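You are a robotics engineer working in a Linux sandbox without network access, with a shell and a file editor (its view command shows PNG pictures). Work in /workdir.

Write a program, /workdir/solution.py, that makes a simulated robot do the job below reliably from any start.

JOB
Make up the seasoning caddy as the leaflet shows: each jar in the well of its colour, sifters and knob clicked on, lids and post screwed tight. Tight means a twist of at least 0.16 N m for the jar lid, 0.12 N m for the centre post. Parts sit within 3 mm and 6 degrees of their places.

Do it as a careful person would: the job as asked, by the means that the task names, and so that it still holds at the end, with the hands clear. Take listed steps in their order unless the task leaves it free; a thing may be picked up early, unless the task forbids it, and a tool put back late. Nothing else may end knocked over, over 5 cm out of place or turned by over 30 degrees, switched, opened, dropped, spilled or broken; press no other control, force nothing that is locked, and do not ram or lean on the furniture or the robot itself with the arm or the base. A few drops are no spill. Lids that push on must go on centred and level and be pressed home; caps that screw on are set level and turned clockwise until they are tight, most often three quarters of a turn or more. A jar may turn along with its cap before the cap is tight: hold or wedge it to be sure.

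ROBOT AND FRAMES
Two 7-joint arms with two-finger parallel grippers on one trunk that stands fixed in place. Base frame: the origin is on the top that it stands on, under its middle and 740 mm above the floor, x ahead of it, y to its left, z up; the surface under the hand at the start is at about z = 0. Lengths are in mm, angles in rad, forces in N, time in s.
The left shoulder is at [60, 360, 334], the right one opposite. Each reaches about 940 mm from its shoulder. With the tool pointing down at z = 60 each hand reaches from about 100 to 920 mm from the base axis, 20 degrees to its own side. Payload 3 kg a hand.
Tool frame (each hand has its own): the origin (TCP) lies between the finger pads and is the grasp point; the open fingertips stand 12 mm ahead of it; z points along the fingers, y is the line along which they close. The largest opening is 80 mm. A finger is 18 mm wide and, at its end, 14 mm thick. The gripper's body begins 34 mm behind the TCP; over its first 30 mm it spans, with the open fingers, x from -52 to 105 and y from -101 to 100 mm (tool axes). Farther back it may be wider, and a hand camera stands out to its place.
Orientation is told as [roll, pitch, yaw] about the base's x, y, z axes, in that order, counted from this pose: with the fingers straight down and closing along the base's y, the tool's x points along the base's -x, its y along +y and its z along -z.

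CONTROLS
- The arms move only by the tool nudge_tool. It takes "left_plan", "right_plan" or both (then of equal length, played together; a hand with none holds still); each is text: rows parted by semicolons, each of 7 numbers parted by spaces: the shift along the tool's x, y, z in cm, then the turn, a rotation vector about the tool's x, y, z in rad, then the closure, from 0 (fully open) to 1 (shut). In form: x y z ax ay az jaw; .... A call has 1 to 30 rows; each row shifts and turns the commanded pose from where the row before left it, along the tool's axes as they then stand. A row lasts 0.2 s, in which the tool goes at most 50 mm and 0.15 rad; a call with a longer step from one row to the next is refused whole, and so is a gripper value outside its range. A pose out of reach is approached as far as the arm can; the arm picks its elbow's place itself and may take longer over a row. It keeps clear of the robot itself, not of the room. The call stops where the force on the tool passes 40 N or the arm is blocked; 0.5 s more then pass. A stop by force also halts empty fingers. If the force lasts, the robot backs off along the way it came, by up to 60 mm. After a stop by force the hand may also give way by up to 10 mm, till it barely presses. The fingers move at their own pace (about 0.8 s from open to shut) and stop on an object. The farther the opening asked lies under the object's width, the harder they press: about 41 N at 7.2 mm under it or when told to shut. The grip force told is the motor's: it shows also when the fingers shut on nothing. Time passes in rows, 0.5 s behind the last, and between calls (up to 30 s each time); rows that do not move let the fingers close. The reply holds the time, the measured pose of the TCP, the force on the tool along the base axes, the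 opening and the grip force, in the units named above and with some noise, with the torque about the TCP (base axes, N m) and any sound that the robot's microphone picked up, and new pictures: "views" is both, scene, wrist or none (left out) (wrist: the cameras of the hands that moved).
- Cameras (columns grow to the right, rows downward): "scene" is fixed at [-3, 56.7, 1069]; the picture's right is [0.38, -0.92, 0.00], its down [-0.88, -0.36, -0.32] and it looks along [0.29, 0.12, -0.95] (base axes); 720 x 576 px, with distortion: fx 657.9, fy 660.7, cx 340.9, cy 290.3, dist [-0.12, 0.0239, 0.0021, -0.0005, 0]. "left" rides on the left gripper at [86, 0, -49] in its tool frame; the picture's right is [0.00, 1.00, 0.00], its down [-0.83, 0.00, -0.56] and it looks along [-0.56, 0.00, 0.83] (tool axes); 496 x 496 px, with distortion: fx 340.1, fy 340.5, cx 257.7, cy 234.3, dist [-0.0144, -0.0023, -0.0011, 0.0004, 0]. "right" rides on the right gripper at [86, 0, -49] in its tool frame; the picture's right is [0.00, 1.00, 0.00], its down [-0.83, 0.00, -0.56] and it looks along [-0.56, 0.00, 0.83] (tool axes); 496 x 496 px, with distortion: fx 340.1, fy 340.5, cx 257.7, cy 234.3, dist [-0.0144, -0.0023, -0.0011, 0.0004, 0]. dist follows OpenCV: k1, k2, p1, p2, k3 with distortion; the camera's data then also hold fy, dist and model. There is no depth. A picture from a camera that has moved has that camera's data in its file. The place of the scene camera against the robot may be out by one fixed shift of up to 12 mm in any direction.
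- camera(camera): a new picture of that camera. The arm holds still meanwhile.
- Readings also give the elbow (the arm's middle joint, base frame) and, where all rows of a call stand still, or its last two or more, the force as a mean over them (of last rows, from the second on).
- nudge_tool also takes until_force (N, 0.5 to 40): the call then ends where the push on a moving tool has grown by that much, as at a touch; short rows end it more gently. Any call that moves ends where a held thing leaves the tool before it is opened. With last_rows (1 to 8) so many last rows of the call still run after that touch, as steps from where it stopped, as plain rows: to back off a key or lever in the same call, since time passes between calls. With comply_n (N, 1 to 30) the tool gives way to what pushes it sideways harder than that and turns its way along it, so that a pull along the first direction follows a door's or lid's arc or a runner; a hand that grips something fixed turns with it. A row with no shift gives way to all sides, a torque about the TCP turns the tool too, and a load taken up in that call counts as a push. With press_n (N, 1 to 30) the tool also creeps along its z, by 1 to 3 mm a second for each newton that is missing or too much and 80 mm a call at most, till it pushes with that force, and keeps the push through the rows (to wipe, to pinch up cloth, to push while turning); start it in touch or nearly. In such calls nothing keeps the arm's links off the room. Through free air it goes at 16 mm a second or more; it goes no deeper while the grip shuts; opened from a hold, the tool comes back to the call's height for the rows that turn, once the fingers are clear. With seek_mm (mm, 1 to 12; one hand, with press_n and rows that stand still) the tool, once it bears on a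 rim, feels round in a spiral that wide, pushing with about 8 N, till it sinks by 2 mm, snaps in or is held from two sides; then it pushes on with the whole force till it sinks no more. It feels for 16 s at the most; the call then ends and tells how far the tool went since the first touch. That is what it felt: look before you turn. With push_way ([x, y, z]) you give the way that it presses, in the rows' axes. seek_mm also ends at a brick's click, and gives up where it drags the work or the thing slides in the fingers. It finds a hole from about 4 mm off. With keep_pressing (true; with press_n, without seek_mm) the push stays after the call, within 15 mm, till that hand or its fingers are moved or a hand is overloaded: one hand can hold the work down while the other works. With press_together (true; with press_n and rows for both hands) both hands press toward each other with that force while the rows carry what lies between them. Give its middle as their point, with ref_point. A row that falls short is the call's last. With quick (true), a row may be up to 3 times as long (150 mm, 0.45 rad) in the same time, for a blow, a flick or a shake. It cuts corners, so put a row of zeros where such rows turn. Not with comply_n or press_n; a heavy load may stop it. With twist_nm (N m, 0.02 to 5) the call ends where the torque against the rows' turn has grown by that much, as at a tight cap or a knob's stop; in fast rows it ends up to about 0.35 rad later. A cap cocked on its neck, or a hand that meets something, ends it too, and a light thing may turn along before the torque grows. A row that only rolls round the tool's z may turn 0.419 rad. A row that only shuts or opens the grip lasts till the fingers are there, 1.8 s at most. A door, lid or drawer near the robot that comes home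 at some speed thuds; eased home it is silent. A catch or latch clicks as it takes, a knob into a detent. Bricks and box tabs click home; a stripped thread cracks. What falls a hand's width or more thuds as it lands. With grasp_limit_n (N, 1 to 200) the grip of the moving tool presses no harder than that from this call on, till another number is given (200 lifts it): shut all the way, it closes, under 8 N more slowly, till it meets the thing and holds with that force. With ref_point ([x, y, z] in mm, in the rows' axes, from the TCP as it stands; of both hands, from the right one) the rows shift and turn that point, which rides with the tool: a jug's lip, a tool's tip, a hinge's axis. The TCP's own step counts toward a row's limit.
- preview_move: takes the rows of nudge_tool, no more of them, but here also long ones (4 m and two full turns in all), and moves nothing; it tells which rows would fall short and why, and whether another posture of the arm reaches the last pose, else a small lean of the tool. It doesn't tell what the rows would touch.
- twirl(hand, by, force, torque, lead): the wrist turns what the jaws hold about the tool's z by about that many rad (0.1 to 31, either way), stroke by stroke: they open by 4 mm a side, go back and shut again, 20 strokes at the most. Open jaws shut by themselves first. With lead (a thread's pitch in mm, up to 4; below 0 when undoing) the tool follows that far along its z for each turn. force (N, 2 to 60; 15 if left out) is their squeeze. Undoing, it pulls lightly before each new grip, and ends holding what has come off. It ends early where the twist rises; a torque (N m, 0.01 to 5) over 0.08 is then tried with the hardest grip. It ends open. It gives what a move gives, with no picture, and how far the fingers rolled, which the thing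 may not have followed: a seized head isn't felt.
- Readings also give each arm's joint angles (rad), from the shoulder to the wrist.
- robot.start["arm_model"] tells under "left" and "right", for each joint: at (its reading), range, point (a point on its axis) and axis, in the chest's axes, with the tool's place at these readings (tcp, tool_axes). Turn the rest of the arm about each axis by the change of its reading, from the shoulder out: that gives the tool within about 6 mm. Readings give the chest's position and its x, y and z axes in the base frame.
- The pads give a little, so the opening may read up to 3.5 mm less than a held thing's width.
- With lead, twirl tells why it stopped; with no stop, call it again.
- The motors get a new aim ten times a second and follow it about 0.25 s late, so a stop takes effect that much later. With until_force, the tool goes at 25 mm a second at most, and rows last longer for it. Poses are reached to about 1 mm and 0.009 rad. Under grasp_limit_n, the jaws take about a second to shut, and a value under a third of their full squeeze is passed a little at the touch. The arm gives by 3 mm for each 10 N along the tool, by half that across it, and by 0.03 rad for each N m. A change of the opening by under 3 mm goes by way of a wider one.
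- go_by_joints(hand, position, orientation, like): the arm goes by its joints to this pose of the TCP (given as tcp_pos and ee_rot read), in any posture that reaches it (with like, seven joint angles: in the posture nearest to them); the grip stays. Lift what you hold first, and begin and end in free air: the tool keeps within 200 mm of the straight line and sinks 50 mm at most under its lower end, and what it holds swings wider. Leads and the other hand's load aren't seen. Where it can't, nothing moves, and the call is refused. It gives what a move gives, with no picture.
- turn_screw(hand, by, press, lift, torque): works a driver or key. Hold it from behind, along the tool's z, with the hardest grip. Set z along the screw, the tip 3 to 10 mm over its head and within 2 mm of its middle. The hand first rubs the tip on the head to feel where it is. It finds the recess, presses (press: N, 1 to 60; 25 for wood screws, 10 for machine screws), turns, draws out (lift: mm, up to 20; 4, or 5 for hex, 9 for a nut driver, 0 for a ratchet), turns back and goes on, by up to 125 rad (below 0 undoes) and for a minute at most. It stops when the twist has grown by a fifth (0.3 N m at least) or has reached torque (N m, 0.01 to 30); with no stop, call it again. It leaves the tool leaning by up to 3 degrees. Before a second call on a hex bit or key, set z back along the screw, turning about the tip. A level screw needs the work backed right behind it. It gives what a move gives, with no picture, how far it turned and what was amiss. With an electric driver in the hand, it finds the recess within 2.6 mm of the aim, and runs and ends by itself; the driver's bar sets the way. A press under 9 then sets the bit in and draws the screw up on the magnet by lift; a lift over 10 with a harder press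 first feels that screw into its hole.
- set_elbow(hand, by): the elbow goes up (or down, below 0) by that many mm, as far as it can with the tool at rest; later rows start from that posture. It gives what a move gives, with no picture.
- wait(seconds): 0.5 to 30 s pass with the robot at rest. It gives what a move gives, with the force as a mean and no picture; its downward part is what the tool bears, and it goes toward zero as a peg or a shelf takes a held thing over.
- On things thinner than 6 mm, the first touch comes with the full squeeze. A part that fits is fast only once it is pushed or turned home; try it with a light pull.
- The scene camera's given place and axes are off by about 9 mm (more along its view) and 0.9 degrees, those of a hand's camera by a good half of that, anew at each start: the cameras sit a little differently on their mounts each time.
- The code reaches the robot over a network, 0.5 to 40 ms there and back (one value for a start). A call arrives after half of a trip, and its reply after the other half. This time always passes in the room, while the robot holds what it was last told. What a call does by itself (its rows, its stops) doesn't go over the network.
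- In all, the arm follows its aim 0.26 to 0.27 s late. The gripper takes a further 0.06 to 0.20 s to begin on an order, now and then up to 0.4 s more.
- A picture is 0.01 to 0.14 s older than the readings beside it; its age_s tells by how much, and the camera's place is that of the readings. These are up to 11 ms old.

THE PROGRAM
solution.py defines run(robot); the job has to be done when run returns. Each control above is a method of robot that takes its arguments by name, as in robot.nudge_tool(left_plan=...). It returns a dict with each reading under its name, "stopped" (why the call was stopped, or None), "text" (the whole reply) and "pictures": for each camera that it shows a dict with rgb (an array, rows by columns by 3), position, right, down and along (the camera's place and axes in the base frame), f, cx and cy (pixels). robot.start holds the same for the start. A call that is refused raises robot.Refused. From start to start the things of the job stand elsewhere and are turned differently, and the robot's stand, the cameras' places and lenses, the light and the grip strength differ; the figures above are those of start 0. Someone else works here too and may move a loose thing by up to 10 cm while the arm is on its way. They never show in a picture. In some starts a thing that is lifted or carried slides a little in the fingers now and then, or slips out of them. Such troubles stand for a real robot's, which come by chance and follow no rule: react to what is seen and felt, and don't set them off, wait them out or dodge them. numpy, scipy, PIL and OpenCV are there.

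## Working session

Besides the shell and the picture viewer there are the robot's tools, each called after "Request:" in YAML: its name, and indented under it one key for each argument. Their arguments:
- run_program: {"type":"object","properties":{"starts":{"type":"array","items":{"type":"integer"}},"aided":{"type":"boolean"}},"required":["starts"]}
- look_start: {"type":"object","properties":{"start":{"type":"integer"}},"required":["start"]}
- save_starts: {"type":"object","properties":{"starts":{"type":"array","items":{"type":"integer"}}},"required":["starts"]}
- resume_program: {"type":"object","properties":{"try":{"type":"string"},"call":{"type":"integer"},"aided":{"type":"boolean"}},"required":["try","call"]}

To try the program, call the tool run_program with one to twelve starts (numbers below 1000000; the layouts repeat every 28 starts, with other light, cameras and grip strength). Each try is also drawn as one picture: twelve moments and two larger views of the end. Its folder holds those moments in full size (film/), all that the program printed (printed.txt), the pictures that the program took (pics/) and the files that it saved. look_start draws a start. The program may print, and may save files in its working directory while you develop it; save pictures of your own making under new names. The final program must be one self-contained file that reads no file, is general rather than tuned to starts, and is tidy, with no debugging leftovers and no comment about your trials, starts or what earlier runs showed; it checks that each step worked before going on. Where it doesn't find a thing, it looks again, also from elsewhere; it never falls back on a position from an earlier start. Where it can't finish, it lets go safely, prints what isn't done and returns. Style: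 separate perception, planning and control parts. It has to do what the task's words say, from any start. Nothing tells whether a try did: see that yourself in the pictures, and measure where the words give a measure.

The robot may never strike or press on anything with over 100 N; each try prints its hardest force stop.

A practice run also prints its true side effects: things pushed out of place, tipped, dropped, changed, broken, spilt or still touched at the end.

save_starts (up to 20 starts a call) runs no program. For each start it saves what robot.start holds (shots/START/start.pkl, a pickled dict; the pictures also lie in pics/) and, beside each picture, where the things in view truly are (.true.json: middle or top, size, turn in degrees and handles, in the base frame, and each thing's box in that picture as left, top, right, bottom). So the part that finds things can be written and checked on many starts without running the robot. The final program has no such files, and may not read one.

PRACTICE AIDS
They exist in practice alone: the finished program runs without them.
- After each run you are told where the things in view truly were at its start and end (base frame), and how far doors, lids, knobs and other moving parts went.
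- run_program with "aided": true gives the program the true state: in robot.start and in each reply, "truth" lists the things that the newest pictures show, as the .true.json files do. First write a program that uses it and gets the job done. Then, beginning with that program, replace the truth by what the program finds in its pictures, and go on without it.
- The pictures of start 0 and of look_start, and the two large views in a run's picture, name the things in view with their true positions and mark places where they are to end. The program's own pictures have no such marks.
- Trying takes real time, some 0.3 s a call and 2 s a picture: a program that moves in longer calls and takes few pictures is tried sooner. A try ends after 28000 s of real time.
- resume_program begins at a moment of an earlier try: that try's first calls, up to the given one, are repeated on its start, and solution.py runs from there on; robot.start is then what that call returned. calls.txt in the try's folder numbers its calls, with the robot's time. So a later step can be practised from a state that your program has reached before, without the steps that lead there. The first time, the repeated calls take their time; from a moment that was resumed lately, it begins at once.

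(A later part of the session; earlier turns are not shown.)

```bash
cd /workdir; cat src/s5_rig.py src/s7_job.py src/s2e_scene.py
```

```text
# ======================================================================================================
# Control: the robot's calls
# ======================================================================================================

class Refusal(Trouble):
    """The robot turned a call down; nothing has moved."""


class Bump(Trouble):
    """An arm has met something on its way."""


class Rig:
    """The robot's controls, with its latest readings."""

    def __init__(self, robot):
        self.robot, self.state = robot, robot.start
        self.jaw = {hand: min(max(1 - self.opening(hand) / 80, 0), 1) for hand in HANDS}
        self.sounds = []

    def tool(self, hand):
        return pose_from_reading(self.state[hand + "_tcp_pos"], self.state[hand + "_ee_rot"])

    def joints(self, hand):
        return np.array(self.state[hand + "_joint angles"])

    def opening(self, hand):
        return self.state[hand + "_opening"]

    def torque(self, hand):
        """The twist that works against a clockwise turn of the hand, seen from above."""
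        return max(self.state[hand + "_torque"][2], 0.0)

    def holds(self, hand):
        """Whether there is anything between the shut fingers."""
        return self.jaw[hand] == 1 and self.opening(hand) > 8

    def grips(self, hand, kind, askew=False):
        """Whether the shut fingers are as far apart as a part of this kind is wide, or as a jar is askew."""
        excess = self.opening(hand) - WIDTH[kind]
        return self.holds(hand) and -3.5 < excess < (14.5 if askew and kind == "jar" else 3.5)

    def distance(self, hand, tool):
        """How far the tool is from a pose; a turn counts as it shows 50 mm from the TCP."""
        return max(length((self.tool(hand) - tool)[:3, 3]), 50 * angle_between(self.tool(hand), tool))

    def balls(self, hand):
        """Balls that fill an arm, its hand and its fingers."""
        return np.concatenate([ARMS[hand].balls(self.joints(hand))[0],
                               carry_balls(self.tool(hand), hand_balls(self.opening(hand)))])

    def _call(self, control, **arguments):
        try:
            reply = getattr(self.robot, control)(**arguments)
        except self.robot.Refused as refusal:
            raise Refusal(f"{control} was refused: {refusal}") from None
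        if "left_tcp_pos" in reply:
            self.state = reply
        if reply.get("heard"):
            self.sounds.append(str(reply["heard"]))
        return reply

    def picture(self, hand):
        return self._call("camera", camera=hand)["pictures"][hand]

    def wait(self):
        self._call("wait", seconds=1.0)

    def glide(self, hand, joints, tool=None):
        """Goes by the joints to a posture, or to a tool pose in the posture nearest to it."""
        tool = ARMS[hand].tool(joints) if tool is None else tool
        reply = self._call("go_by_joints", hand=hand, position=tool[:3, 3].tolist(),
                           orientation=angles_of(tool).tolist(), like=np.asarray(joints).tolist())
        if any(word in str(reply["stopped"]) for word in ("force", "blocked")):
            raise Bump(f"the {hand} arm met something")
        if reply["stopped"] or self.distance(hand, tool) > 6:
            raise Trouble(f"the {hand} arm did not arrive: {reply['stopped']}")

    def trim(self, hand, tool, within=0.6):
        """Goes a short way to a tool pose; by the joints, which is the more exact, if the robot will."""
        try:
            for _ in range(2):
                if self.distance(hand, tool) > within:
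                    self.glide(hand, self.joints(hand), tool)
        except Refusal:
            if self.sweep(hand, [(tool, 3)], until_force=8):
                raise Trouble(f"the {hand} hand met something") from None

    def nudge(self, hand, steps, **options):
        """Plays steps (poses relative to the tool), in as few calls as may be; tells why, if one was stopped."""
        rows = [" ".join(f"{number:.5f}" for number in (*(untwist(step) / [10, 10, 10, 1, 1, 1]), self.jaw[hand]))
                for step in steps]
        for first in range(0, len(rows), 30):
            reply = self._call("nudge_tool", **{hand + "_plan": "; ".join(rows[first:first + 30])}, **options)
            if reply["stopped"]:
                return str(reply["stopped"])
        return ""

    def sweep(self, hand, legs, **options):
        """Goes straight from pose to pose; each comes with its pace in mm per row."""
        here, steps = self.tool(hand), []
        for goal, pace in legs:
            change = untwist(inverse(here) @ goal)
            rows = int(max(length(change[:3]) / pace, length(change[3:]) / min(pace / 100, 0.14))) + 1
            between = twist(np.linspace(0, 1, rows + 1)[:, None] * change)
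            here, steps = goal, steps + list(inverse(between[:-1]) @ between[1:])
        stopped = self.nudge(hand, steps, **options)
        if not stopped and self.distance(hand, here) > 10:
            raise Trouble(f"the {hand} arm fell short of its aim")
        return stopped

    def slide(self, hand, offset, pace=12.0, **options):
        """Shifts the tool by an offset given in base axes."""
        return self.sweep(hand, [(shift(offset) @ self.tool(hand), pace)], **options)

    def turn(self, hand, centre, angle, pace, **options):
        """Turns the tool about the upright line through a point, by `pace` rad per row."""
        rows, tool = int(abs(angle) / pace - 1e-6) + 1, self.tool(hand)
        return self.nudge(hand, [inverse(tool) @ about(centre, rot_z(angle / rows)) @ tool] * rows, **options)

    def roll(self, hand, angle):
        """Turns the tool briskly about its own axis."""
        rows = int(abs(angle) / 0.38) + 1
        self.nudge(hand, [rot_z(angle / rows)] * rows)

    def press(self, hand, force, **options):
        """Pushes straight down with a force."""
        self.nudge(hand, [np.eye(4)] * 3, press_n=force, push_way=(-self.tool(hand)[2, :3]).tolist(), **options)

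    def set_opening(self, hand, opening):
        jaw = min(max(1 - opening / 80, 0), 1)
        if jaw != self.jaw[hand] or opening and abs(self.opening(hand) - opening) > 3:
            self.jaw[hand] = jaw
            self.nudge(hand, [np.eye(4)])


# ======================================================================================================
# The job
# ======================================================================================================

STEPS = ("jar", "sifter", "lid", "post", "knob")        # the leaflet's order
PATIENCE = 15                                           # setbacks that one of these steps may have


class Job(Fitter):
    """Makes up the caddy, and recovers from what goes wrong on the way."""

    def __init__(self, robot):
        super().__init__(robot)
        self.last_seen = {}         # where a part of some name went missing

    def carry_out(self, move):
        self.pick(move.part, move.pick)
        if move.seat:
            self.mount(move.seat, move.puts)
        elif move.puts:
            self.set_down(move.puts)
        else:
            self.turn_over()
            self.set_down()

    def advance(self, kind):
        """Makes one move towards filling the seats for a kind of part."""
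        scene, planner = self.scene, self.planner
        seats = scene.open_seats(kind)
        if scene.slack_parts():
            return self.tighten(scene.slack_parts()[0])
        puts = {key: holds for key in product(HANDS, seats) if (holds := planner.seat_holds(*key))}
        in_reach = {seat for _, seat in puts}
        last_handle = kind == "lid" and len(in_reach) == 1 and (len(seats) > 1 or not planner.middle_in_reach())
        if last_handle and (turn := planner.caddy_move(seats)):
            return self.move_caddy(*turn)
        for name in {seat.name for seat in in_reach}:
            if not scene.loose(name) or name in self.last_seen:
                return self.search(name, self.last_seen.pop(name, None))
        if move := planner.next_move(puts):
            return self.carry_out(move)
        if len(in_reach) < len(seats) and (turn := planner.caddy_move([s for s in seats if s not in in_reach])):
            return self.move_caddy(*turn)
        for part in (part for seat in in_reach for part in scene.loose(seat.name)):
            if hold := planner.shove(part):
                return self.search(part.name, self.shove(part, hold))
        raise Trouble(f"no {kind} can be brought to its place")

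    def recover(self, trouble):
        """Frees the hands after a setback, and looks for what has gone missing."""
        if self.load:
            hand, part = self.load.hand, self.load.part
            self.rig.wait()
            try:
                self.check_load()
                self.set_down()
            except Dropped as drop:
                self.last_seen[part.name], self.load = drop.spot, None
                self.rig.set_opening(hand, OPENING[part.kind])
        if isinstance(trouble, Missing):
            part = trouble.part
            if self.scene.caddy in part.stack():
                self.find_caddy_again(108)
            else:
                self.scene.parts.remove(part)
                self.last_seen[part.name] = part.middle

    def fit_all(self, kind):
        setbacks, trouble = 0, None
        for _ in range(40):
            try:
                if trouble:
                    self.recover(trouble)
                    trouble = None
                if not self.scene.open_seats(kind) and not self.scene.slack_parts():
                    return
                self.advance(kind)
            except (Trouble, ValueError, IndexError) as setback:
                print(f"Setback: {setback}")
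                setbacks, trouble = setbacks + 1, trouble or setback
                if setbacks > PATIENCE:
                    break
        raise Trouble(f"the {kind} step was given up")

    def withdraw(self):
        """Puts down what is held and takes both hands clear."""
        for action in [self.set_down] * bool(self.load) + [partial(self.park, hand) for hand in HANDS]:
            try:
                action()
            except Trouble as trouble:
                print(f"While withdrawing: {trouble}")

    def report(self):
        mounted = [part.name for part in self.scene.parts if part.base and not part.slack]
        undone = [f"{NEEDED[name] - mounted.count(name)} x {name}" for name in SEARCH_ORDER
                  if mounted.count(name) < NEEDED[name]]
        print("Not fitted: " + ", ".join(undone) if undone else "The caddy is made up.")


def run(robot):
    job = Job(robot)
    try:
        job.survey()
        for kind in STEPS:
            job.fit_all(kind)
    except Trouble as trouble:
        print(f"Stopped: {trouble}")
    finally:
        job.withdraw()
        job.report()


# ======================================================================================================
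# Perception: all that is known of the scene
# ======================================================================================================

NEAR_WALLS = np.array([700.0, 540.0, -1300.0])      # back, left, right: counted as walls till more table is seen
IN_FINGERS = np.diag([2.5, 0.3, 2.5, 0.015, 0.08, 0.015])


class Scene:
    """The table, the parts and the other things on it."""

    def __init__(self, robot_balls, rng):
        self.rng, self.table, self.parts = rng, TableMap(), []
        taken = (robot_balls[:, :2] + robot_balls[:, 3:]).max(0) + 20
        self.walls = self.near_walls = np.r_[np.maximum(NEAR_WALLS[:2], taken), NEAR_WALLS[2]]
        self.floor = self.table.heights()
        self.leaflets = self.clutter = np.zeros((0, 3))

    @property
    def caddy(self):
        return next((part for part in self.parts if part.name == "caddy"), None)

    def lacking(self, name):
        return NEEDED[name] - sum(part.name == name for part in self.parts)

    def loose(self, name):
        return [part for part in self.parts if part.name == name and not part.base]

    def open_seats(self, kind):
        return [seat for seat in seats_for(kind, self.parts)
                if not any(part.name == seat.name and part.base is seat.base for part in self.parts)]

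    def pile(self, part):
        """A part and all that is mounted on it, from the bottom up."""
        return sorted((other for other in self.parts if part in other.stack()), key=lambda other: len(other.stack()))

    def slack_parts(self):
        return [part for part in self.parts if part.slack]

    def points(self, without=()):
        """Points on everything that stands on the table."""
        return np.concatenate([self.leaflets, self.clutter] + [p.cloud() for p in self.parts if p not in without])

    def sights(self, views, without=()):
        balls = np.concatenate([np.zeros((0, 4))] + [part.balls() for part in self.parts if part not in without])
        return [(view, view.depth_with(balls)) for view in views]

    def floors_near(self, point, reach=32):
        """The heights on which a loose part may stand about here."""
        if length(point[:2] - self.caddy.pose[:2, 3]) < self.caddy.shape.half_width:
            return np.array([CADDY_TOP])
        return np.unique(self.table.lookup(self.floor, point[:2] + reach * grid([-1, 0, 1], [-1, 0, 1])))

    def free_spots(self, without=()):
        """Middles of level, empty patches of the table, and how far the nearest thing is from each."""
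        (back, left, right), cells, patch = self.table.extent(), self.table.cells[:, :2], np.ones((11, 11))
        seen = ndimage.binary_erosion(ndimage.binary_closing(self.table.floors() >= 0, patch), patch)
        level = ndimage.minimum_filter(self.floor, 11) == ndimage.maximum_filter(self.floor, 11)
        inside = ((cells > [100, right + 100]) & (cells < [back - 130, left - 130])).all(1)
        spots = np.c_[cells, self.floor.ravel()][(seen & level).ravel() & inside]
        return spots, cKDTree(np.r_[self.points(without), STAND][:, :2]).query(spots[:, :2])[0]

    def move(self, part, pose):
        """Gives a part a new pose; what is mounted on it goes along."""
        motion = pose @ inverse(part.pose)
        for other in self.pile(part):
            other.pose = motion @ other.pose

    def map_table(self, views):
        """Takes the cameras' colour casts, the table's plan and its walls from these views."""
        for cached in (colour_features, background, evidence, floor_shares):
            cached.cache_clear()
        for camera in {view.camera for view in views}:
            camera.cast = colour_cast([view for view in views if view.camera is camera])
        self.table = TableMap()
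        for view in views:
            self.table.add(view, view.fixed_depth)
        self.walls = np.r_[np.maximum(self.near_walls[:2], self.table.extent()[:2]), NEAR_WALLS[2]]
        self.floor = self.table.heights()

    def map_leaflets(self, views):
        poses = find_leaflets(views, self.table.extent(), self.rng)
        self.leaflets = np.concatenate([np.zeros((0, 3))] + [leaflet_points(pose) for pose in poses])
        for view in views:
            view.fixed_depth = view.depth_with(balls_at(self.leaflets, 8))

    def map_clutter(self, views):
        self.clutter = find_clutter(self.sights(views), self.table.extent())
        self._clear_clutter(self.parts)

    def _clear_clutter(self, parts):
        """Forgets the clutter that these parts account for."""
        for part in parts:
            self.clutter = self.clutter[cKDTree(part.cloud()[:, :2]).query(self.clutter[:, :2])[0] > 24]

    def _cells(self, around, reach):
        back, left, right = self.table.extent()
        low, high = np.array([-60, right]), np.array([back, left])
        if around is not None:
            low, high = np.maximum(low, around[:2] - reach), np.minimum(high, around[:2] + reach)
        xs, ys = (np.arange(first, max(last, first + 12), 6) for first, last in zip(low, high))
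        return grid(xs, ys).reshape(len(xs), -1, 2)

    def find_caddy(self, views):
        """Looks for the caddy anywhere in these views; tells whether it is there."""
        sights, best = self.sights(views), (0.0, None)
        for spot in likely_places("caddy", sights, self._cells(None, 0), np.array([300, 0]))[:8]:
            starts = shift(np.r_[spot, 0]) @ rot_z(np.arange(36) * TURN / 36) @ inverse(well_pose("purple"))
            starts[:, 2, 3], near = 0, in_sight(np.r_[spot, 25], sights, 6)
            caddy = Part("caddy", search_caddy(starts, [(SHAPES["caddy"], np.eye(4))], near, self.rng), near)
            best = max(best, (grade(caddy, near, SLIDING, FROM_AFAR), caddy), key=lambda fit: fit[0])
        self.parts += [best[1]] if best[1] else []
        return best[1] is not None

    def refind_caddy(self, views, reach):
        """Looks for the caddy, with its jars, within `reach` of its last place; tells whether it is there."""
        caddy = self.caddy
        jars = [part for part in self.parts if part.base is caddy and part.kind == "jar"]
        members = [(part.shape, inverse(caddy.pose) @ part.pose) for part in [caddy] + jars]
        steps = np.arange(-reach, reach + 1, 12)
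        x, y, yaw = grid(steps, steps, np.linspace(-1, 1, 7) * reach / 200).T
        sights = self.sights(views, self.pile(caddy))
        self.move(caddy, search_caddy(shift(np.c_[x, y, 0 * x]) @ caddy.pose @ rot_z(yaw), members, sights, self.rng))
        caddy.sights = self.sights(views, [caddy])
        fitted = Part("caddy", caddy.pose)
        value = grade(fitted, caddy.sights, SLIDING, FROM_CLOSE)
        self.move(caddy, fitted.pose)
        return value > 0

    def find(self, name, views, around=None, reach=0.0):
        """Looks for the lacking loose parts of a name, anywhere or within `reach` of a place.

        The farther from the caddy something lies, the better it has to match to count as a part of its kit.
        """
        sights, fits, lacking = self.sights(views), [], self.lacking(name)
        expected = self.caddy.middle if around is None else around
        for spot in likely_places(name, sights, self._cells(around, reach), expected)[:lacking + 9]:
            if sum(value > 0.5 for value, _ in fits) >= lacking:
                break
            value, part = identify(name, spot, sights, self.floors_near(spot), self.rng)
            if part and not under_stand(part.middle) and not any(overlap(part, p) for p in self.parts):
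                value -= max(0, length(part.middle - self.caddy.middle) - 620) / 400
                rivals = [fit for fit in fits if overlap(part, fit[1])]
                if all(value > fit[0] for fit in rivals):
                    fits = [fit for fit in fits if fit not in rivals] + [(value, part)]
        found = [part for value, part in sorted(fits, key=lambda fit: -fit[0])[:lacking] if value > 0.15]
        self.parts += found
        self._clear_clutter(found)
        return found

    def confirm(self, part, view):
        """Whether a close view shows a part about where it is believed to be; if so it refines the pose.

        A loose part has to match the better, the less the view is backed by earlier ones.
        """
        sights, fixed = self.sights([view], part.stack()[:-1] or [part]), part.base or part is self.caddy
        trial, floors = Part(part.name, part.pose, sights), self.floors_near(part.middle)

        def fit(reaches):
            return grade(trial, trial.sights, SLIDING, reaches) if fixed else settle(trial, floors, reaches)

        value = fit(FROM_CLOSE)
        change = length(trial.middle - part.middle)
        backed = sum(is_close(earlier, part) for earlier, _ in part.sights) > 1 and change < 5
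        if value < (0 if fixed or backed else 0.5 if change > 3 or part.kind == "knob" else 0.2):
            return False
        if part.sights and change < (1.5 if fixed else 5):
            trial.sights = sights + part.sights[:3]
            fit(FROM_AFAR)
        if not part.shape.square and part is not self.caddy:
            trial.pose[:3, :3] = (turned_onto(part.pose[:3, 2], trial.pose[:3, 2]) @ part.pose)[:3, :3]
        part.sights = trial.sights
        self.move(part, trial.pose)
        return True

    def calibrate(self, views, cameras):
        """Refines how the cameras sit, together with the places of the level parts."""
        parts = [part for part in self.parts if part.stands and part.kind in ("caddy", "sifter", "lid")]
        for part in parts:
            part.sights = in_sight(part.middle, self.sights(views, [part]), 8)
        for _ in range(2):
            fit_edges({part: part.sights for part in parts}, {part: SLIDING for part in parts}, cameras)
        for part in self.parts:
            if part is not self.caddy:
                part.sights = in_sight(part.middle, self.sights(views, [part]), 5) or part.sights
                settle(part, self.floors_near(part.middle), FROM_AFAR)


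def overlap(part, other):
    """Whether two fits claim the same room."""
    return other.shape.contains(place(inverse(other.pose), part.cloud()), 2).mean() > 0.1 or (
        length(part.middle - other.middle) < 20)


def held_pose(name, pose, view, tool, may_have_slid=True):
    """Where a view shows a part that was last held at this pose; both poses are in the tool frame.

    If it isn't clearly there, it may have slid down between the pads or swung round them.
    """
    spread, fits = np.kron(np.eye(2), tool[:3, :3]) @ IN_FINGERS, []
    down = unit(-tool[2, :3] * [1, 0, 1])
    for slide, swing in product(np.arange(0, SHAPES[name].height / 3 + 4, 5), (0, 0.25, -0.25)):
        part = Part(name, tool @ rot_y(swing) @ shift(slide * down) @ pose)
        support = fit_edges({part: [(view, view.fixed_depth)]}, {part: spread}, reaches=FROM_CLOSE)[part]
        fits.append((support - 0.15 * bool(fits), inverse(tool) @ part.pose))
        if fits[0][0] > 0.75 or not may_have_slid:
            break
    return max(fits, key=lambda fit: fit[0])[1]
```

```bash
cd /workdir; cat src/s2b_colour.py src/s2c_table.py src/s2d_parts.py
```

```text
# ======================================================================================================
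# Perception: colours
# ======================================================================================================

# Hue (degrees) and saturation in the plane of log(R/G), log(B/G); their scatter along and across; the log
# of the brightness against the surroundings, and its scatter.
MATERIALS = {
    "wood": (-57, 0.42, 0.06, 0.018, 0.0, 0.16), "beige": (-62, 0.22, 0.035, 0.014, 0.0, 0.16),
    "teal": (-170, 0.42, 0.05, 0.035, 0.0, 0.16), "paper": (-58, 0.08, 0.045, 0.02, 0.1, 0.35),
    "white": (-61, 0.08, 0.045, 0.03, 0.55, 0.25), "black": (-49, 0.1, 0.09, 0.07, -0.8, 0.4),
    "brown": (-47, 0.52, 0.11, 0.035, -0.75, 0.32), "glass": (-59, 0.16, 0.07, 0.03, 0.05, 0.4),
    "steel": (-49, 0.14, 0.14, 0.03, -0.3, 0.5), "hole": (-47, 0.45, 0.25, 0.08, -1.5, 0.45),
    "shade": (-61, 0.12, 0.1, 0.08, -0.2, 0.6),
    "red": (-13, 0.95, 0.3, 0.11, -0.4, 0.4), "red spice": (-20, 0.75, 0.3, 0.09, -0.4, 0.4),
    "yellow": (-78, 1.3, 0.45, 0.08, -0.1, 0.3), "yellow spice": (-64, 0.95, 0.35, 0.09, -0.2, 0.3),
    "green": (-124, 0.73, 0.25, 0.14, -0.4, 0.4), "green spice": (-90, 0.45, 0.15, 0.08, -0.4, 0.4),
    "purple": (46, 0.58, 0.22, 0.11, -0.45, 0.35), "purple spice": (-66, 0.34, 0.08, 0.035, -0.05, 0.4),
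    "blue": (113, 0.45, 0.19, 0.08, -0.4, 0.35), "blue spice": (-50, 0.18, 0.08, 0.045, -0.7, 0.4),
}
FLOORS = ("wood", "beige", "teal")


def tint(material):
    hue, saturation = MATERIALS[material][:2]
    return saturation * np.array([np.cos(np.radians(hue)), np.sin(np.radians(hue))])


def chroma(rgb):
    logs = np.log(cv2.GaussianBlur(rgb.astype(np.float32), (0, 0), 0.7) + 4)
    return logs[..., ::2] - logs[..., 1:2]


def colour_cast(views):
    """How far a camera's colours are off, going by the table's wood."""
    hues = np.concatenate([chroma(view.rgb)[::6, ::6].reshape(-1, 2) for view in views]) - tint("wood")
    cast = np.zeros(2)
    for reach in (0.14, 0.1, 0.08, 0.06, 0.06):
        cast = np.r_[hues[length(hues - cast) < reach], [cast]].mean(0)
    return cast


@lru_cache(maxsize=40)
def colour_features(view):
    """Chroma, and brightness against the surroundings, for every second pixel."""
    pose = view.pose
    distance = np.clip(pose[2, 3] / max(-pose[2, 2], 0.3), 160, 600)
    grey = cv2.GaussianBlur(view.rgb, (0, 0), 0.7)[::2, ::2].mean(2)
    around = cv2.medianBlur(np.uint8(grey), 2 * int(28 * view.focal[0] / distance) + 1)
    hues = chroma(view.rgb)[::2, ::2] - view.camera.cast
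    return np.dstack([hues, np.log((grey + 4) / (around + 4.0))]).astype(np.float32)


def likelihood(features, material, use_brightness=True):
    _, saturation, along, across, brightness, scatter = MATERIALS[material]
    axis = unit(tint(material)).astype(np.float32)
    squares = ((features[..., :2] @ axis - saturation) / along) ** 2 + (
        features[..., 1::-1] @ (axis * np.float32([1, -1])) / across) ** 2
    if use_brightness:
        squares = squares + ((features[..., 2] - brightness) / scatter) ** 2
    return (1 + squares / 6) ** -4.5 / (16 * along * across * (scatter if use_brightness else 0.4))


@lru_cache(maxsize=40)
def background(view):
    return sum(likelihood(colour_features(view), floor) for floor in FLOORS) / 3 + 0.05


@lru_cache(maxsize=400)
def evidence(view, material):
    """From -1 to 1: whether each pixel shows this material rather than a floor, another label or anything else."""
    features = colour_features(view)
    rivals = [likelihood(features, colour) for colour in COLOURS if material in COLOURS and colour != material]
    odds = likelihood(features, material) / sum(rivals, background(view))
    return np.float16(np.clip(np.log(odds + 1e-6) / 2.5, -1, 1))


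@lru_cache(maxsize=40)
def floor_shares(view):
    """For each pixel the chance that it shows wood, beige or teal, whatever the shade."""
    chances = np.dstack([likelihood(colour_features(view), name, False) for name in (*FLOORS, "paper")])
    return np.float16(chances[..., :3] / (chances.sum(2, keepdims=True) + 0.3))


def sample(view, depth, seen, image):
    """A half-size image's values at points in the camera's frame, and which of the points are in sight."""
    pixels, shown = view.shows(seen, depth)
    column, row = np.moveaxis((pixels / 2 + 0.5).astype(int), -1, 0)
    return image[row, column], shown


def colour_score(shape, poses, sights):
    """For each pose: the visible area (mm2, over all views) weighed by its evidence, and that area itself."""
    score, area = np.zeros((2, len(poses)))
    for view, depth in sights:
        to_camera = np.float32(inverse(view.pose) @ poses)
        seen = place(to_camera, np.float32(shape.points))
        facing = -np.einsum("pni,pni->pn", np.float32(shape.areas) @ to_camera[:, :3, :3].swapaxes(1, 2), unit(seen))
        for material in set(shape.materials):
            chosen = shape.materials == material
            values, shown = sample(view, depth, seen[:, chosen], evidence(view, material))
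            weights = np.maximum(facing[:, chosen], 0) * shown
            score += (weights * values).sum(1)
            area += weights.sum(1)
    return score, area


def climb(score, poses, spread, rng, settle=None, rounds=6, keep=5, brood=14):
    """The best pose found by varying the best ones again and again; `spread` is in base axes."""
    values = score(poses)
    for scale in 0.65 ** np.arange(rounds):
        best = np.argsort(-values)[:keep]
        parents = np.repeat(poses[best], brood, 0)
        centres = shift(parents[:, :3, 3])
        young = centres @ twist(rng.normal(size=(len(parents), 6)) * spread * scale) @ inverse(centres) @ parents
        young = settle(young) if settle else young
        poses, values = np.concatenate([poses[best], young]), np.r_[values[best], score(young)]
    return poses[values.argmax()], values.max()


# ======================================================================================================
# Perception: the table, its boards, the walls and the leaflets
# ======================================================================================================

BOARD = 8.0                                 # thickness of the cutting boards
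PAGE_HALF, PAGE_SLOPE, STAND_DEPTH = 210.0, np.array([139.0, 0, 264]), 193.0


class TableMap:
    """A plan of the table: which floor each cell has, as far as it has been seen."""

    STEP = 8.0
    XS, YS = np.arange(-140, 1000, STEP), np.arange(-1200, 1300, STEP)

    def __init__(self):
        self.cells = grid(self.XS, self.YS, [BOARD / 2])
        self.sums = np.zeros((len(self.cells), 4))

    def add(self, view, depth):
        shares, shown = sample(view, depth, place(inverse(view.pose), self.cells), floor_shares(view))
        weights = shown * (length(self.cells - view.pose[:3, 3]) < 800)
        self.sums += np.c_[shares, np.ones(len(shares))] * weights[:, None]

    def floors(self):
        """For each cell the index of its floor, or -1."""
        shares = self.sums[:, :3] / np.maximum(self.sums[:, 3:], 1)
        return np.where(shares.sum(1) > 0.5, shares.argmax(1), -1).reshape(len(self.XS), -1)

    def extent(self):
        """How far the table is known to go: back, left and right."""
        wood = ndimage.binary_opening(self.floors() == 0, np.ones((5, 5))) & (self.XS[:, None] > 100)
        xs, ys = self.XS[wood.sum(1) > 14], self.YS[wood[self.XS < 480].sum(0) > 10]
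        return (xs.max(), ys.max(), ys.min()) if len(xs) and len(ys) else (0.0, 0.0, 0.0)

    def heights(self):
        """The floor's height in each cell.  A board is a rectangle, whatever stands on it."""
        back, left, _ = self.extent()
        floors = np.where((self.XS[:, None] < back - 30) & (self.YS < left - 30), self.floors(), -1)
        mask = np.zeros(floors.shape, np.uint8)
        for floor in (1, 2):
            patches, count = ndimage.label(ndimage.binary_opening(floors == floor, np.ones((4, 4))))
            if count:
                largest = patches == 1 + np.bincount(patches.ravel())[1:].argmax()
                corners = cv2.boxPoints(cv2.minAreaRect(np.float32(np.argwhere(largest)[:, ::-1])))
                cv2.fillConvexPoly(mask, np.round(corners).astype(np.int32), 1)
        return BOARD * mask

    def lookup(self, plan, points):
        index = np.round((points[..., :2] - [self.XS[0], self.YS[0]]) / self.STEP).astype(int)
        return plan[tuple(np.moveaxis(np.clip(index, 0, np.array(plan.shape) - 1), -1, 0))]


def leaflet_points(pose):
    page = grid(np.linspace(0, 1, 28), np.linspace(-PAGE_HALF, PAGE_HALF, 39))
    sides = grid(np.linspace(0, STAND_DEPTH, 17), [-PAGE_HALF, -150, 150, PAGE_HALF], np.arange(0, 265, 12))
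    behind = (sides[:, 0] >= sides[:, 2] * PAGE_SLOPE[0] / PAGE_SLOPE[2]) & (
        (abs(sides[:, 1]) < PAGE_HALF) | (sides[:, 2] == 0))
    return place(pose, np.r_[page[:, :1] * PAGE_SLOPE + page[:, 1:] * [0, 1, 0], sides[behind]])


def find_leaflets(views, extent, rng):
    """Poses (middle of the front foot, x pointing back) of the leaflets on their stands."""
    def outline(margin):
        rise, half = np.linspace(0.03, 0.9, 12)[:, None] * PAGE_SLOPE, PAGE_HALF - margin
        foot = grid([margin], np.linspace(-200, 200, 24), [1.9 * max(margin, 0)])
        return np.r_[foot, rise + [0, half, 0], rise - [0, half, 0]]

    def score(poses, margins):
        total = np.zeros(len(poses))
        for view in views:
            to_camera = np.float32(inverse(view.pose) @ poses)
            bare = 1 - floor_shares(view).sum(2, dtype=np.float32)
            for margin in margins:
                inner, shown = sample(view, view.fixed_depth, place(to_camera, outline(margin)),
                                      evidence(view, "paper") > 0)
                outer, also = sample(view, view.fixed_depth, place(to_camera, outline(-margin)), bare)
                total += ((inner * (1 - outer) - 0.5 * (1 - inner)) * (shown & also)).sum(1) / len(margins)
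        return total

    back, left, right = extent
    x, y, yaw = grid(np.arange(340, back - 150, 40), np.arange(right, left - 150, 50), [-0.5, -0.25, 0, 0.25, 0.5]).T
    starts = shift(np.c_[x, y, 0 * x]) @ rot_z(yaw)
    rough, found = score(starts, [30]), []
    for _ in range(3):
        if not len(rough) or rough.max() < -1e5:
            break
        pose, _ = climb(partial(score, margins=[8, 24]), starts[np.argsort(-rough)[:12]], [20, 25, 0, 0, 0, 0.12],
                        rng, rounds=4, brood=10)
        pose, value = climb(partial(score, margins=[3, 6]), pose[None], [6, 8, 0, 0, 0, 0.03], rng, rounds=4, brood=8)
        rough[abs(starts[:, 1, 3] - pose[1, 3]) < 2 * PAGE_HALF] = -1e6
        if value > 20 and all(abs(pose[1, 3] - other[1, 3]) > 400 for other in found):
            found.append(pose)
    return found


def find_clutter(sights, extent):
    """Points of low things that are no known part: no view shows a floor there, and some show a thing."""
    back, left, right = extent
    points = grid(np.arange(-60, back - 15, 10), np.arange(right + 15, left - 15, 10), np.arange(8, 130, 15))
    free, filled = np.zeros((2, len(points)))
    for view, depth in sights:
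        floor = cv2.dilate(floor_shares(view).sum(2, dtype=np.float32), np.ones((2, 2))) > 0.25
        kinds = np.where(np.isfinite(depth[:len(floor), :floor.shape[1]]), 0, np.where(floor, 1, 2))
        kind, shown = sample(view, depth, place(inverse(view.pose), points), kinds)
        free += shown & (kind == 1)
        filled += shown & (kind == 2)
    solid = ((filled >= 2) & (filled > 4 * free)).reshape(len(np.unique(points[:, 0])), -1, 9)
    patches, _ = ndimage.label(solid, np.ones((3, 3, 3)))
    grounded = np.flatnonzero(np.bincount(patches[..., :2].ravel())[1:] >= 5) + 1
    return points[np.isin(patches, grounded).ravel()]


# ======================================================================================================
# Perception: finding the parts
# ======================================================================================================

ANY_WAY = np.diag([5, 5, 4, 0.15, 0.15, 0.15])
SLIDING = np.diag([4, 4, 0.1, 0, 0, 0.1])
FROM_AFAR, FROM_CLOSE = (4, 3, 3, 2, 2), (10, 7, 5, 3, 2, 2)     # pixels within which edges are sought


def resting_ways(name):
    """The turns in which a loose part may lie, in groups that look alike; upright comes first."""
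    kind = name.split()[-1]
    ways = [rot_z(np.arange(3 if SHAPES[name].square else 1) * np.pi / 6)]
    lying = rot_z(np.arange(20) * TURN / 20) @ rot_y(np.pi / 2)
    if kind in ("jar", "post"):
        ways.append(lying)
    if kind == "knob":
        ways += [rot_x([np.pi]), *lying[::2, None]]
    return ways


def likely_places(name, sights, cells, expected):
    """Where in a plan of cells (rows, columns, xy) the colours of a part show; clear and near places first."""
    material, heights = {"sifter": ("white", [12]), "lid": ("black", [20]), "knob": ("brown", [18]),
                         "post": ("brown", [16, 70]), "caddy": ("purple", [20])}.get(
        name, (name.split()[0], [25, 52]))
    peaks = []
    for height in heights:
        points = np.dstack([cells, np.full(cells.shape[:2], height)]).reshape(-1, 3)
        total, seen = np.zeros((2, len(points)))
        for view, depth in sights:
            values, shown = sample(view, depth, place(inverse(view.pose), points), evidence(view, material))
            total += (1 + values) * shown
            seen += shown
        plan = ndimage.gaussian_filter((total / (seen + 0.5)).reshape(cells.shape[:2]), 1.0)
        best = (plan == ndimage.maximum_filter(plan, 9)) & (plan > 0.55)
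        peaks += zip(plan[best], cells[best])
    places = []
    for _, cell in sorted(peaks, key=lambda peak: length(peak[1] - expected[:2]) / 700 - peak[0]):
        if all(length(cell - other) > 22 for other in places):
            places.append(cell)
    return places


def in_sight(point, sights, most):
    """The nearest of the sights that show a point."""
    seen = [place(inverse(view.pose), point[None]) for view, _ in sights]
    order = sorted(range(len(sights)), key=lambda index: length(seen[index][0]))
    return [sights[i] for i in order if sights[i][0].shows(seen[i] * 0.85, sights[i][1])[1][0]][:most]


def is_close(view, part):
    return length(view.pose[:3, 3] - part.middle) < 330


def search_pose(name, starts, sights, floors, rng):
    """The pose of a loose part, near one of the starts, that its colours support best."""
    shape = SHAPES[name]
    centre = shift(UP * shape.height / 2)

    def drop(poses):
        lowest = (poses[:, 2, :3] @ (shape.cloud[::2] - centre[:3, 3]).T).min(1) + poses[:, 2, 3]
        return shift((np.clip(lowest, min(floors), max(floors)) - lowest)[:, None] * UP) @ poses

    def score(poses):
        return colour_score(shape, poses @ inverse(centre), sights)[0]

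    rocking = 0.04 if name == "post" else 0.1
    return climb(score, drop(starts @ centre), [5, 5, 4, rocking, rocking, 0.15], rng, drop)[0] @ inverse(centre)


def grade(part, sights, spread, reaches):
    """Fits a part to its edges.  Returns how well edges and colours bear it out: above 0 it is there."""
    support = fit_edges({part: sights}, {part: spread}, reaches=reaches)[part]
    names = [name for name in SHAPES if name.endswith(part.kind)]
    scores = {name: colour_score(SHAPES[name], part.pose[None], sights) for name in names}
    (score,), (area,) = scores[part.name]
    mistaken = any(other > score + 0.1 * area for (other,), _ in scores.values())
    return support + 0.6 * score / (area + 300) - 0.58 - mistaken


def best_fit(name, poses, sights, spread, reaches):
    """The best of the fits that begin at these poses: its grade and the part."""
    parts = [Part(name, pose) for pose in poses]
    return max(((grade(part, sights, spread, reaches), part) for part in parts), key=lambda fit: fit[0])


def face_up(part):
    """Of the directions (base axes) in which a part's flat faces look, the one that is nearest to up."""
    axes = part.pose[:3, :3].T if part.shape.square else part.pose[:3, 2:3].T
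    return max(np.r_[axes, -axes], key=lambda axis: axis[2])


def levelled(part, floor, ray):
    """The pose of a part laid flat on a floor; its middle moves along a ray."""
    flat = about(part.middle, turned_onto(face_up(part), UP)) @ part.pose
    return shift(ray * (floor - place(flat, part.shape.cloud)[:, 2].min()) / ray[2]) @ flat


def at_rest(part):
    """The pose in which a part ends that is let go on a level floor."""
    return part.pose if part.lies else levelled(part, part.floor, UP)


def settle(part, floors, reaches):
    """Fits a loose part to its sights, flat on one of the floors unless it clearly leans.  Returns its grade.

    The round knob hardly shows a lean, so at a board's edge it is never taken to be level.
    """
    ray = part.middle - part.sights[0][0].pose[:3, 3]
    rises = [0] + [floor - part.floor for floor in floors if abs(floor - part.floor) > 2]
    value, free = best_fit(part.name, [shift(ray * rise / ray[2]) @ part.pose for rise in rises], part.sights,
                           ANY_WAY, reaches)
    slant, ball = np.arccos(min(face_up(free)[2], 1)), part.kind == "knob"
    if slant < 0.6 and not (ball and len(floors) > 1):
        level = best_fit(part.name, [levelled(free, floor, ray) for floor in floors], part.sights, SLIDING,
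                         reaches[-4:])
        if slant < (0.6 if ball else 0.2 if len(floors) == 1 else 0.07) or level[0] > value - 0.06:
            value, free = level
    part.pose = free.pose
    return value


def identify(name, spot, sights, floors, rng):
    """The best fit of a loose part of this name near a spot: its grade and the part."""
    sights, fits = in_sight(np.r_[spot, 25], sights, 6), [(-np.inf, None)]
    for way, turns in enumerate(resting_ways(name) if sights else []):
        along = np.arange(-48, 49, 16) if name == "post" and way else [0]
        aside = np.arange(-24, 25, 8) if name.endswith("jar") else [-8, 0, 8]
        starts = (turns[:, None] @ shift(grid([0], [0], along) - UP * SHAPES[name].height / 2)).reshape(-1, 4, 4)
        starts = shift(grid(aside, aside, [0]) + [*spot, 0])[:, None] @ starts
        part = Part(name, search_pose(name, starts.reshape(-1, 4, 4), sights, floors, rng), sights)
        value = settle(part, floors, FROM_CLOSE if is_close(sights[0][0], part) else FROM_AFAR)
        fits.append((value - 0.05 * bool(way), part))
    return max(fits, key=lambda fit: fit[0])


def search_caddy(starts, members, sights, rng):
    """The caddy's pose that the colours support best; `members` pairs shapes with their poses in its frame."""
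    def score(poses):
        return sum(colour_score(shape, poses @ offset, sights)[0] for shape, offset in members)

    rough = np.concatenate([score(chunk) for chunk in np.array_split(starts, len(starts) // 500 + 1)])
    return climb(score, starts[np.argsort(-rough)[:12]], [6, 6, 0, 0, 0, 0.1], rng, rounds=7)[0]
```

```bash
cd /workdir; export OMP_NUM_THREADS=1 OPENBLAS_NUM_THREADS=1; cat dev/bench.py | head -60; cat dev/c3.py; cat dev/why.py; ls runs | tail -30
```

```text
# survey perception on recorded pictures of any layout
from dev.p9 import *
from dev.pv import Run, truth0
import dev.lib as L
def data(s):
    if isinstance(s,int) and s in FILES:
        d,cams,A=setup(s)
        for v in A:mask(v)
        return cams,[v for v in A if v.tag in('start','side','survey')],[v for v in A if v.tag=='caddy'],d['truth']
    f=s if isinstance(s,str) else glob.glob(f'/workdir/runs/01[34]_start{s}')[0].split('/')[-1]
    R=Run(f);end=min(R.r['check'][0]['call'],90);ns=[n for n in R.file if n<=end]
    for c in R.cams.values():c.error=np.zeros(6)
    A=[R.view(n) for n in ns];T=[]
    for t in [t for n in ns for t in R.r['rec'][n-1][2].get('truth',[])]:
        if not any(u['name']==t['name'] and length(np.array(u['centre'])-t['centre'])<9 for u in T):T.append(t)
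    return R.cams,[v for v in A if v.given[2,3]>350],[v for v in A if v.given[2,3]<=350],T
def bench(s):
    cams,V,C,T=data(s);T=[t for t in T if t['name'] in NAME];FITS=[]
    def near(p):
        c=[t for t in T if NAME[t['name']]==p.name]
        return min(c,key=lambda t:length(p.middle-t['centre'])) if c else {'centre':[9e3,0,0],'tilt':0}
    def ident(*a):
        v,p=I0(*a)
        if p and not under_stand(p.middle) and not any(overlap(p,q) for q in S.parts):FITS.append((p.kind,v-max(0,length(p.middle-S.caddy.middle)-620)/400,length(p.middle-near(p)['centre'])))
        return v,p
    L.identify=ident
    S=Scene(np.array([[550.,500,300,50]]),np.random.default_rng(0));t=time.process_time()
    align_cameras(V,list(cams.values()));S.map_table(V);S.map_leaflets(V)
    if not S.find_caddy(V):print('NO CADDY',s);return
    for n in SEARCH_ORDER:S.find(n,V)
    S.map_clutter(V)
    for v in C:v.fixed_depth=v.depth_with(balls_at(S.leaflets,8))
    S.calibrate(V+C,list(cams.values()));out=[];E=[]
    for p in S.parts:
        m=near(p);e=p.middle-m['centre']+[0,0,.6];E.append(length(e))
        if length(e)>3 or abs(np.degrees(lean(p.pose))-m['tilt'])>4:out.append(f"{p.name} {e.round(0)} {np.degrees(lean(p.pose)):.0f}:{m['tilt']}")
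    print('==',s,f'cpu {time.process_time()-t:.0f} med {np.median(E):.1f}',{n:S.lacking(n) for n in NEEDED if S.lacking(n)} or '',' | '.join(out),flush=True)
    pickle.dump(FITS,open(f'/tmp/fits_{os.environ.get("TAG","")}_{s}.pkl','wb'))
I0=L.identify
if __name__=='__main__':
    import os
    for s in sys.argv[1:]:bench(int(s) if s.isdigit() else s)
from dev.re import *
from dev.why import top, explain
ims=[]
for f,c in (('024_start11',290),('024_start27',612)):
    job=at(f,c); print(f,job.scene.walls); ims.append(top(job.scene,sc=0.8)[...,::-1]); explain(job)
sheet(ims,'/tmp/a.jpg',1,0.9)
from dev.dry import *
def top(scene,out=None,sc=0.55):
    im=np.full((int(950*sc),int(1900*sc),3),255,np.uint8);y0=scene.caddy.pose[1,3]
    def px(p):return np.int32(np.c_[(y0+950-p[:,1])*sc,(800-p[:,0])*sc])
    def dots(P,c,r=1):
        for u in px(P):cv2.circle(im,tuple(map(int,u)),r,c,-1)
    dots(scene.table.cells[scene.floor.ravel()>0],(230,230,200),3);dots(scene.leaflets,(170,170,170));dots(scene.clutter,(0,140,255),2);dots(STAND[STAND[:,2]<141],(90,90,90))
    C=dict(red=(0,0,255),yellow=(0,200,220),green=(0,160,0),purple=(200,0,160),blue=(255,60,0),lid=(0,0,0),sifter=(200,150,150),post=(30,60,120),knob=(30,60,120),caddy=(120,170,220))
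    for p in scene.parts:dots(p.cloud(),C[p.name.split()[0]])
    for h in HANDS:
        for r in UPRIGHT_REACH:cv2.circle(im,tuple(map(int,px(SHOULDER[h][None])[0])),int(r*sc),(200,220,200))
    b,l,r=scene.walls;cv2.polylines(im,[px(np.array([[b,-1200],[b,l],[-100,l]]))],False,(0,0,0))
    if out:cv2.imwrite(out,im)
    return im
def arm_parts(room,joints):
    links,tool=room.arm.balls(joints)
    hand=carry_balls(tool,np.r_[HAND_BALLS[::2],HAND_BALLS[-3:-2],[(0,40,0,12),(0,-40,0,12)]])
    column=links[...,LINK_OF_BALL<=1,:];moving,outer=links[...,LINK_OF_BALL>=2,:],links[...,LINK_OF_BALL>=4,:]
    return dict(things=room.gap(moving),table=(moving[...,2]-moving[...,3]).min(-1),outcol=ball_gap(outer,column),handcol=ball_gap(hand,column),
      handarm=ball_gap(hand,links[...,(LINK_OF_BALL>=2)&(LINK_OF_BALL<=4),:]),other=ball_gap(np.concatenate([moving,hand],-2),room.other))
def why(job,part,style,without=None,cramped=False):
    pl=job.planner;print(part.name,style,part.middle.round(),'lean',np.degrees(lean(part.pose)).round(),'axis',part.pose[:3,2],'radii',[round(length(part.middle[:2]-SHOULDER[h][:2])) for h in HANDS])
    grasps=grasps_of(part.name,style);without=without or [part]
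    for hand in HANDS:
        room,opening=pl.room(hand,without),OPENING[part.kind]
        if part.shape.square:ways=grid(np.arange(4)*TURN/4,[0,.3,-.3] if cramped else [0],range(len(grasps)))
        else:ways=grid(np.arctan2(part.pose[2,1],part.pose[2,0])+np.arange(24)*TURN/24,[0],range(len(grasps)))
        exact=part.pose@rot_z(ways[:,0]+ways[:,1])@np.array([g.tool for g in grasps])[ways[:,2].astype(int)]
        tools=clear_of_floor(exact,part);lift=(tools-exact)[:,2,3]
        gaps=room.hand_gap(tools[:,None]@shift(-UP*np.linspace(0,APPROACH,4)[:,None]),opening).min(1)
        a=(lift<(4.5 if part.kind=='sifter' else 8))&(tools[:,2,2]<-.35);b=a&(gaps>1.5)
        idx,q=room.arm.postures(tools);ik=np.zeros(len(tools),bool);ik[idx]=True
        c,_=room.best_postures(tools)
        hs=pl.holds(hand,part,grasps,without,cramped=cramped)
        print('  ',hand,'n',len(tools),'down',a.sum(),'gap',b.sum(),'maxgap(ik)',gaps[a&ik].max().round(1) if (a&ik).any() else None,'ik',(a&ik).sum(),(b&ik).sum(),'free',(a&np.isfinite(c)).sum(),(b&np.isfinite(c)).sum(),'holds',[round(h.grasp.tilt,1) for h in hs])
        sel=b[idx]
        if sel.any() and not (b&np.isfinite(c)).any():
            g=room.arm_gap(q[sel]);i=g.argmax();print('      best arm gap',g[i].round(),{k:int(v) for k,v in arm_parts(room,q[sel][i]).items()},q[sel][i])
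def save(job,n):
    s=job.scene
    pickle.dump(dict(parts=[(p.name,p.pose,s.parts.index(p.base) if p.base else None) for p in s.parts],leaflets=s.leaflets,clutter=s.clutter,walls=s.walls,near_walls=s.near_walls,
      cams={h:(c.mount,c.error,c.cast) for h,c in job.cameras.items()}),open(f'/tmp/stuck{n}.pkl','wb'))
def stuck(n):
    start=pickle.load(open(f'/workdir/shots/{n%100}/start.pkl','rb'));R=Fake(start);patch()
    job=Job(R);restore(job,pickle.load(open(f'/tmp/stuck{n}.pkl','rb')),SC[n%100][1]);job.cruise=CRUISE;job.park('left');job.park('right');return job
def explain(job):
    kind=next((k for k in STEPS if job.scene.open_seats(k)),None)
    for p in job.scene.parts:
        if p.kind==kind and not p.base:
            why(job,p,'wide');why(job,p,'low',cramped=True)
            if not p.stands and kind in('jar','post'):why(job,p,'across',cramped=True)
    for s in job.scene.open_seats(kind) if kind else[]:
        print('SEAT',end=' ');why(job,Part(s.name,s.pose),'fitting',s.base.stack())
if __name__=='__main__':
    L.PATIENCE=0
    for n in map(int,sys.argv[1:]):
        job=dry(n,False);top(job.scene,f'/tmp/top{n}.png');save(job,n);explain(job)
014_start23
014_start24
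014_start25
014_start26
015_start12
015_start9
016_start12
016_start9
017_start9
018_start9
019_start9
020_start9
021_start9
022_start1
022_start9
023_start9
024_start0
024_start11
024_start13
024_start18
024_start22
024_start24
024_start26
024_start27
024_start3
024_start4
024_start6
024_start8
025_start24
025_start4
```

```bash
cd /workdir; export OMP_NUM_THREADS=1 OPENBLAS_NUM_THREADS=1; time (echo 024_start11 024_start24 024_start26 024_start27 024_start0 024_start13 024_start18 024_start22 024_start3 024_start4 024_start6 024_start8 | tr ' ' '\n' | xargs -P2 -I{} python -m dev.bench {} 2>&1 | tail -30)
```

```text
== 024_start24 cpu 50 med 0.5  post [-8508.   558.    69.] 0:0 | knob [-8639.   502.    23.] 0:0
== 024_start11 cpu 58 med 0.6  sifter [-1.  0. -3.] 10:20
== 024_start26 cpu 47 med 0.4  knob [-8817.   616.    15.] 0:0
== 024_start27 cpu 49 med 0.4  knob [-8638.   596.    23.] 0:0
== 024_start0 cpu 56 med 0.4  knob [-8682.   818.    15.] 180:0
== 024_start13 cpu 51 med 0.5  post [-8677.   260.    77.] 0:0 | knob [-8633.   120.    23.] 7:0
== 024_start18 cpu 53 med 0.6  knob [-8584.   717.    22.] 17:0
== 024_start22 cpu 51 med 0.4  post [-8772.   773.    77.] 0:0
== 024_start4 cpu 55 med 0.5  sifter [ 0.  0. -1.] 15:21 | sifter [-11. 264.  -0.] 0:0
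== 024_start3 cpu 60 med 0.5  post [-8874.   748.    69.] 0:0 | knob [-8693.   593.    23.] 0:0
== 024_start8 cpu 48 med 0.4  knob [-1. -0.  0.] 7:24
== 024_start6 cpu 60 med 0.4  knob [-0. -0. -0.] 10:0 | sifter [ 0.  5. -0.] 0:0
real	5m40.488s
user	10m43.330s
sys	0m18.769s
```

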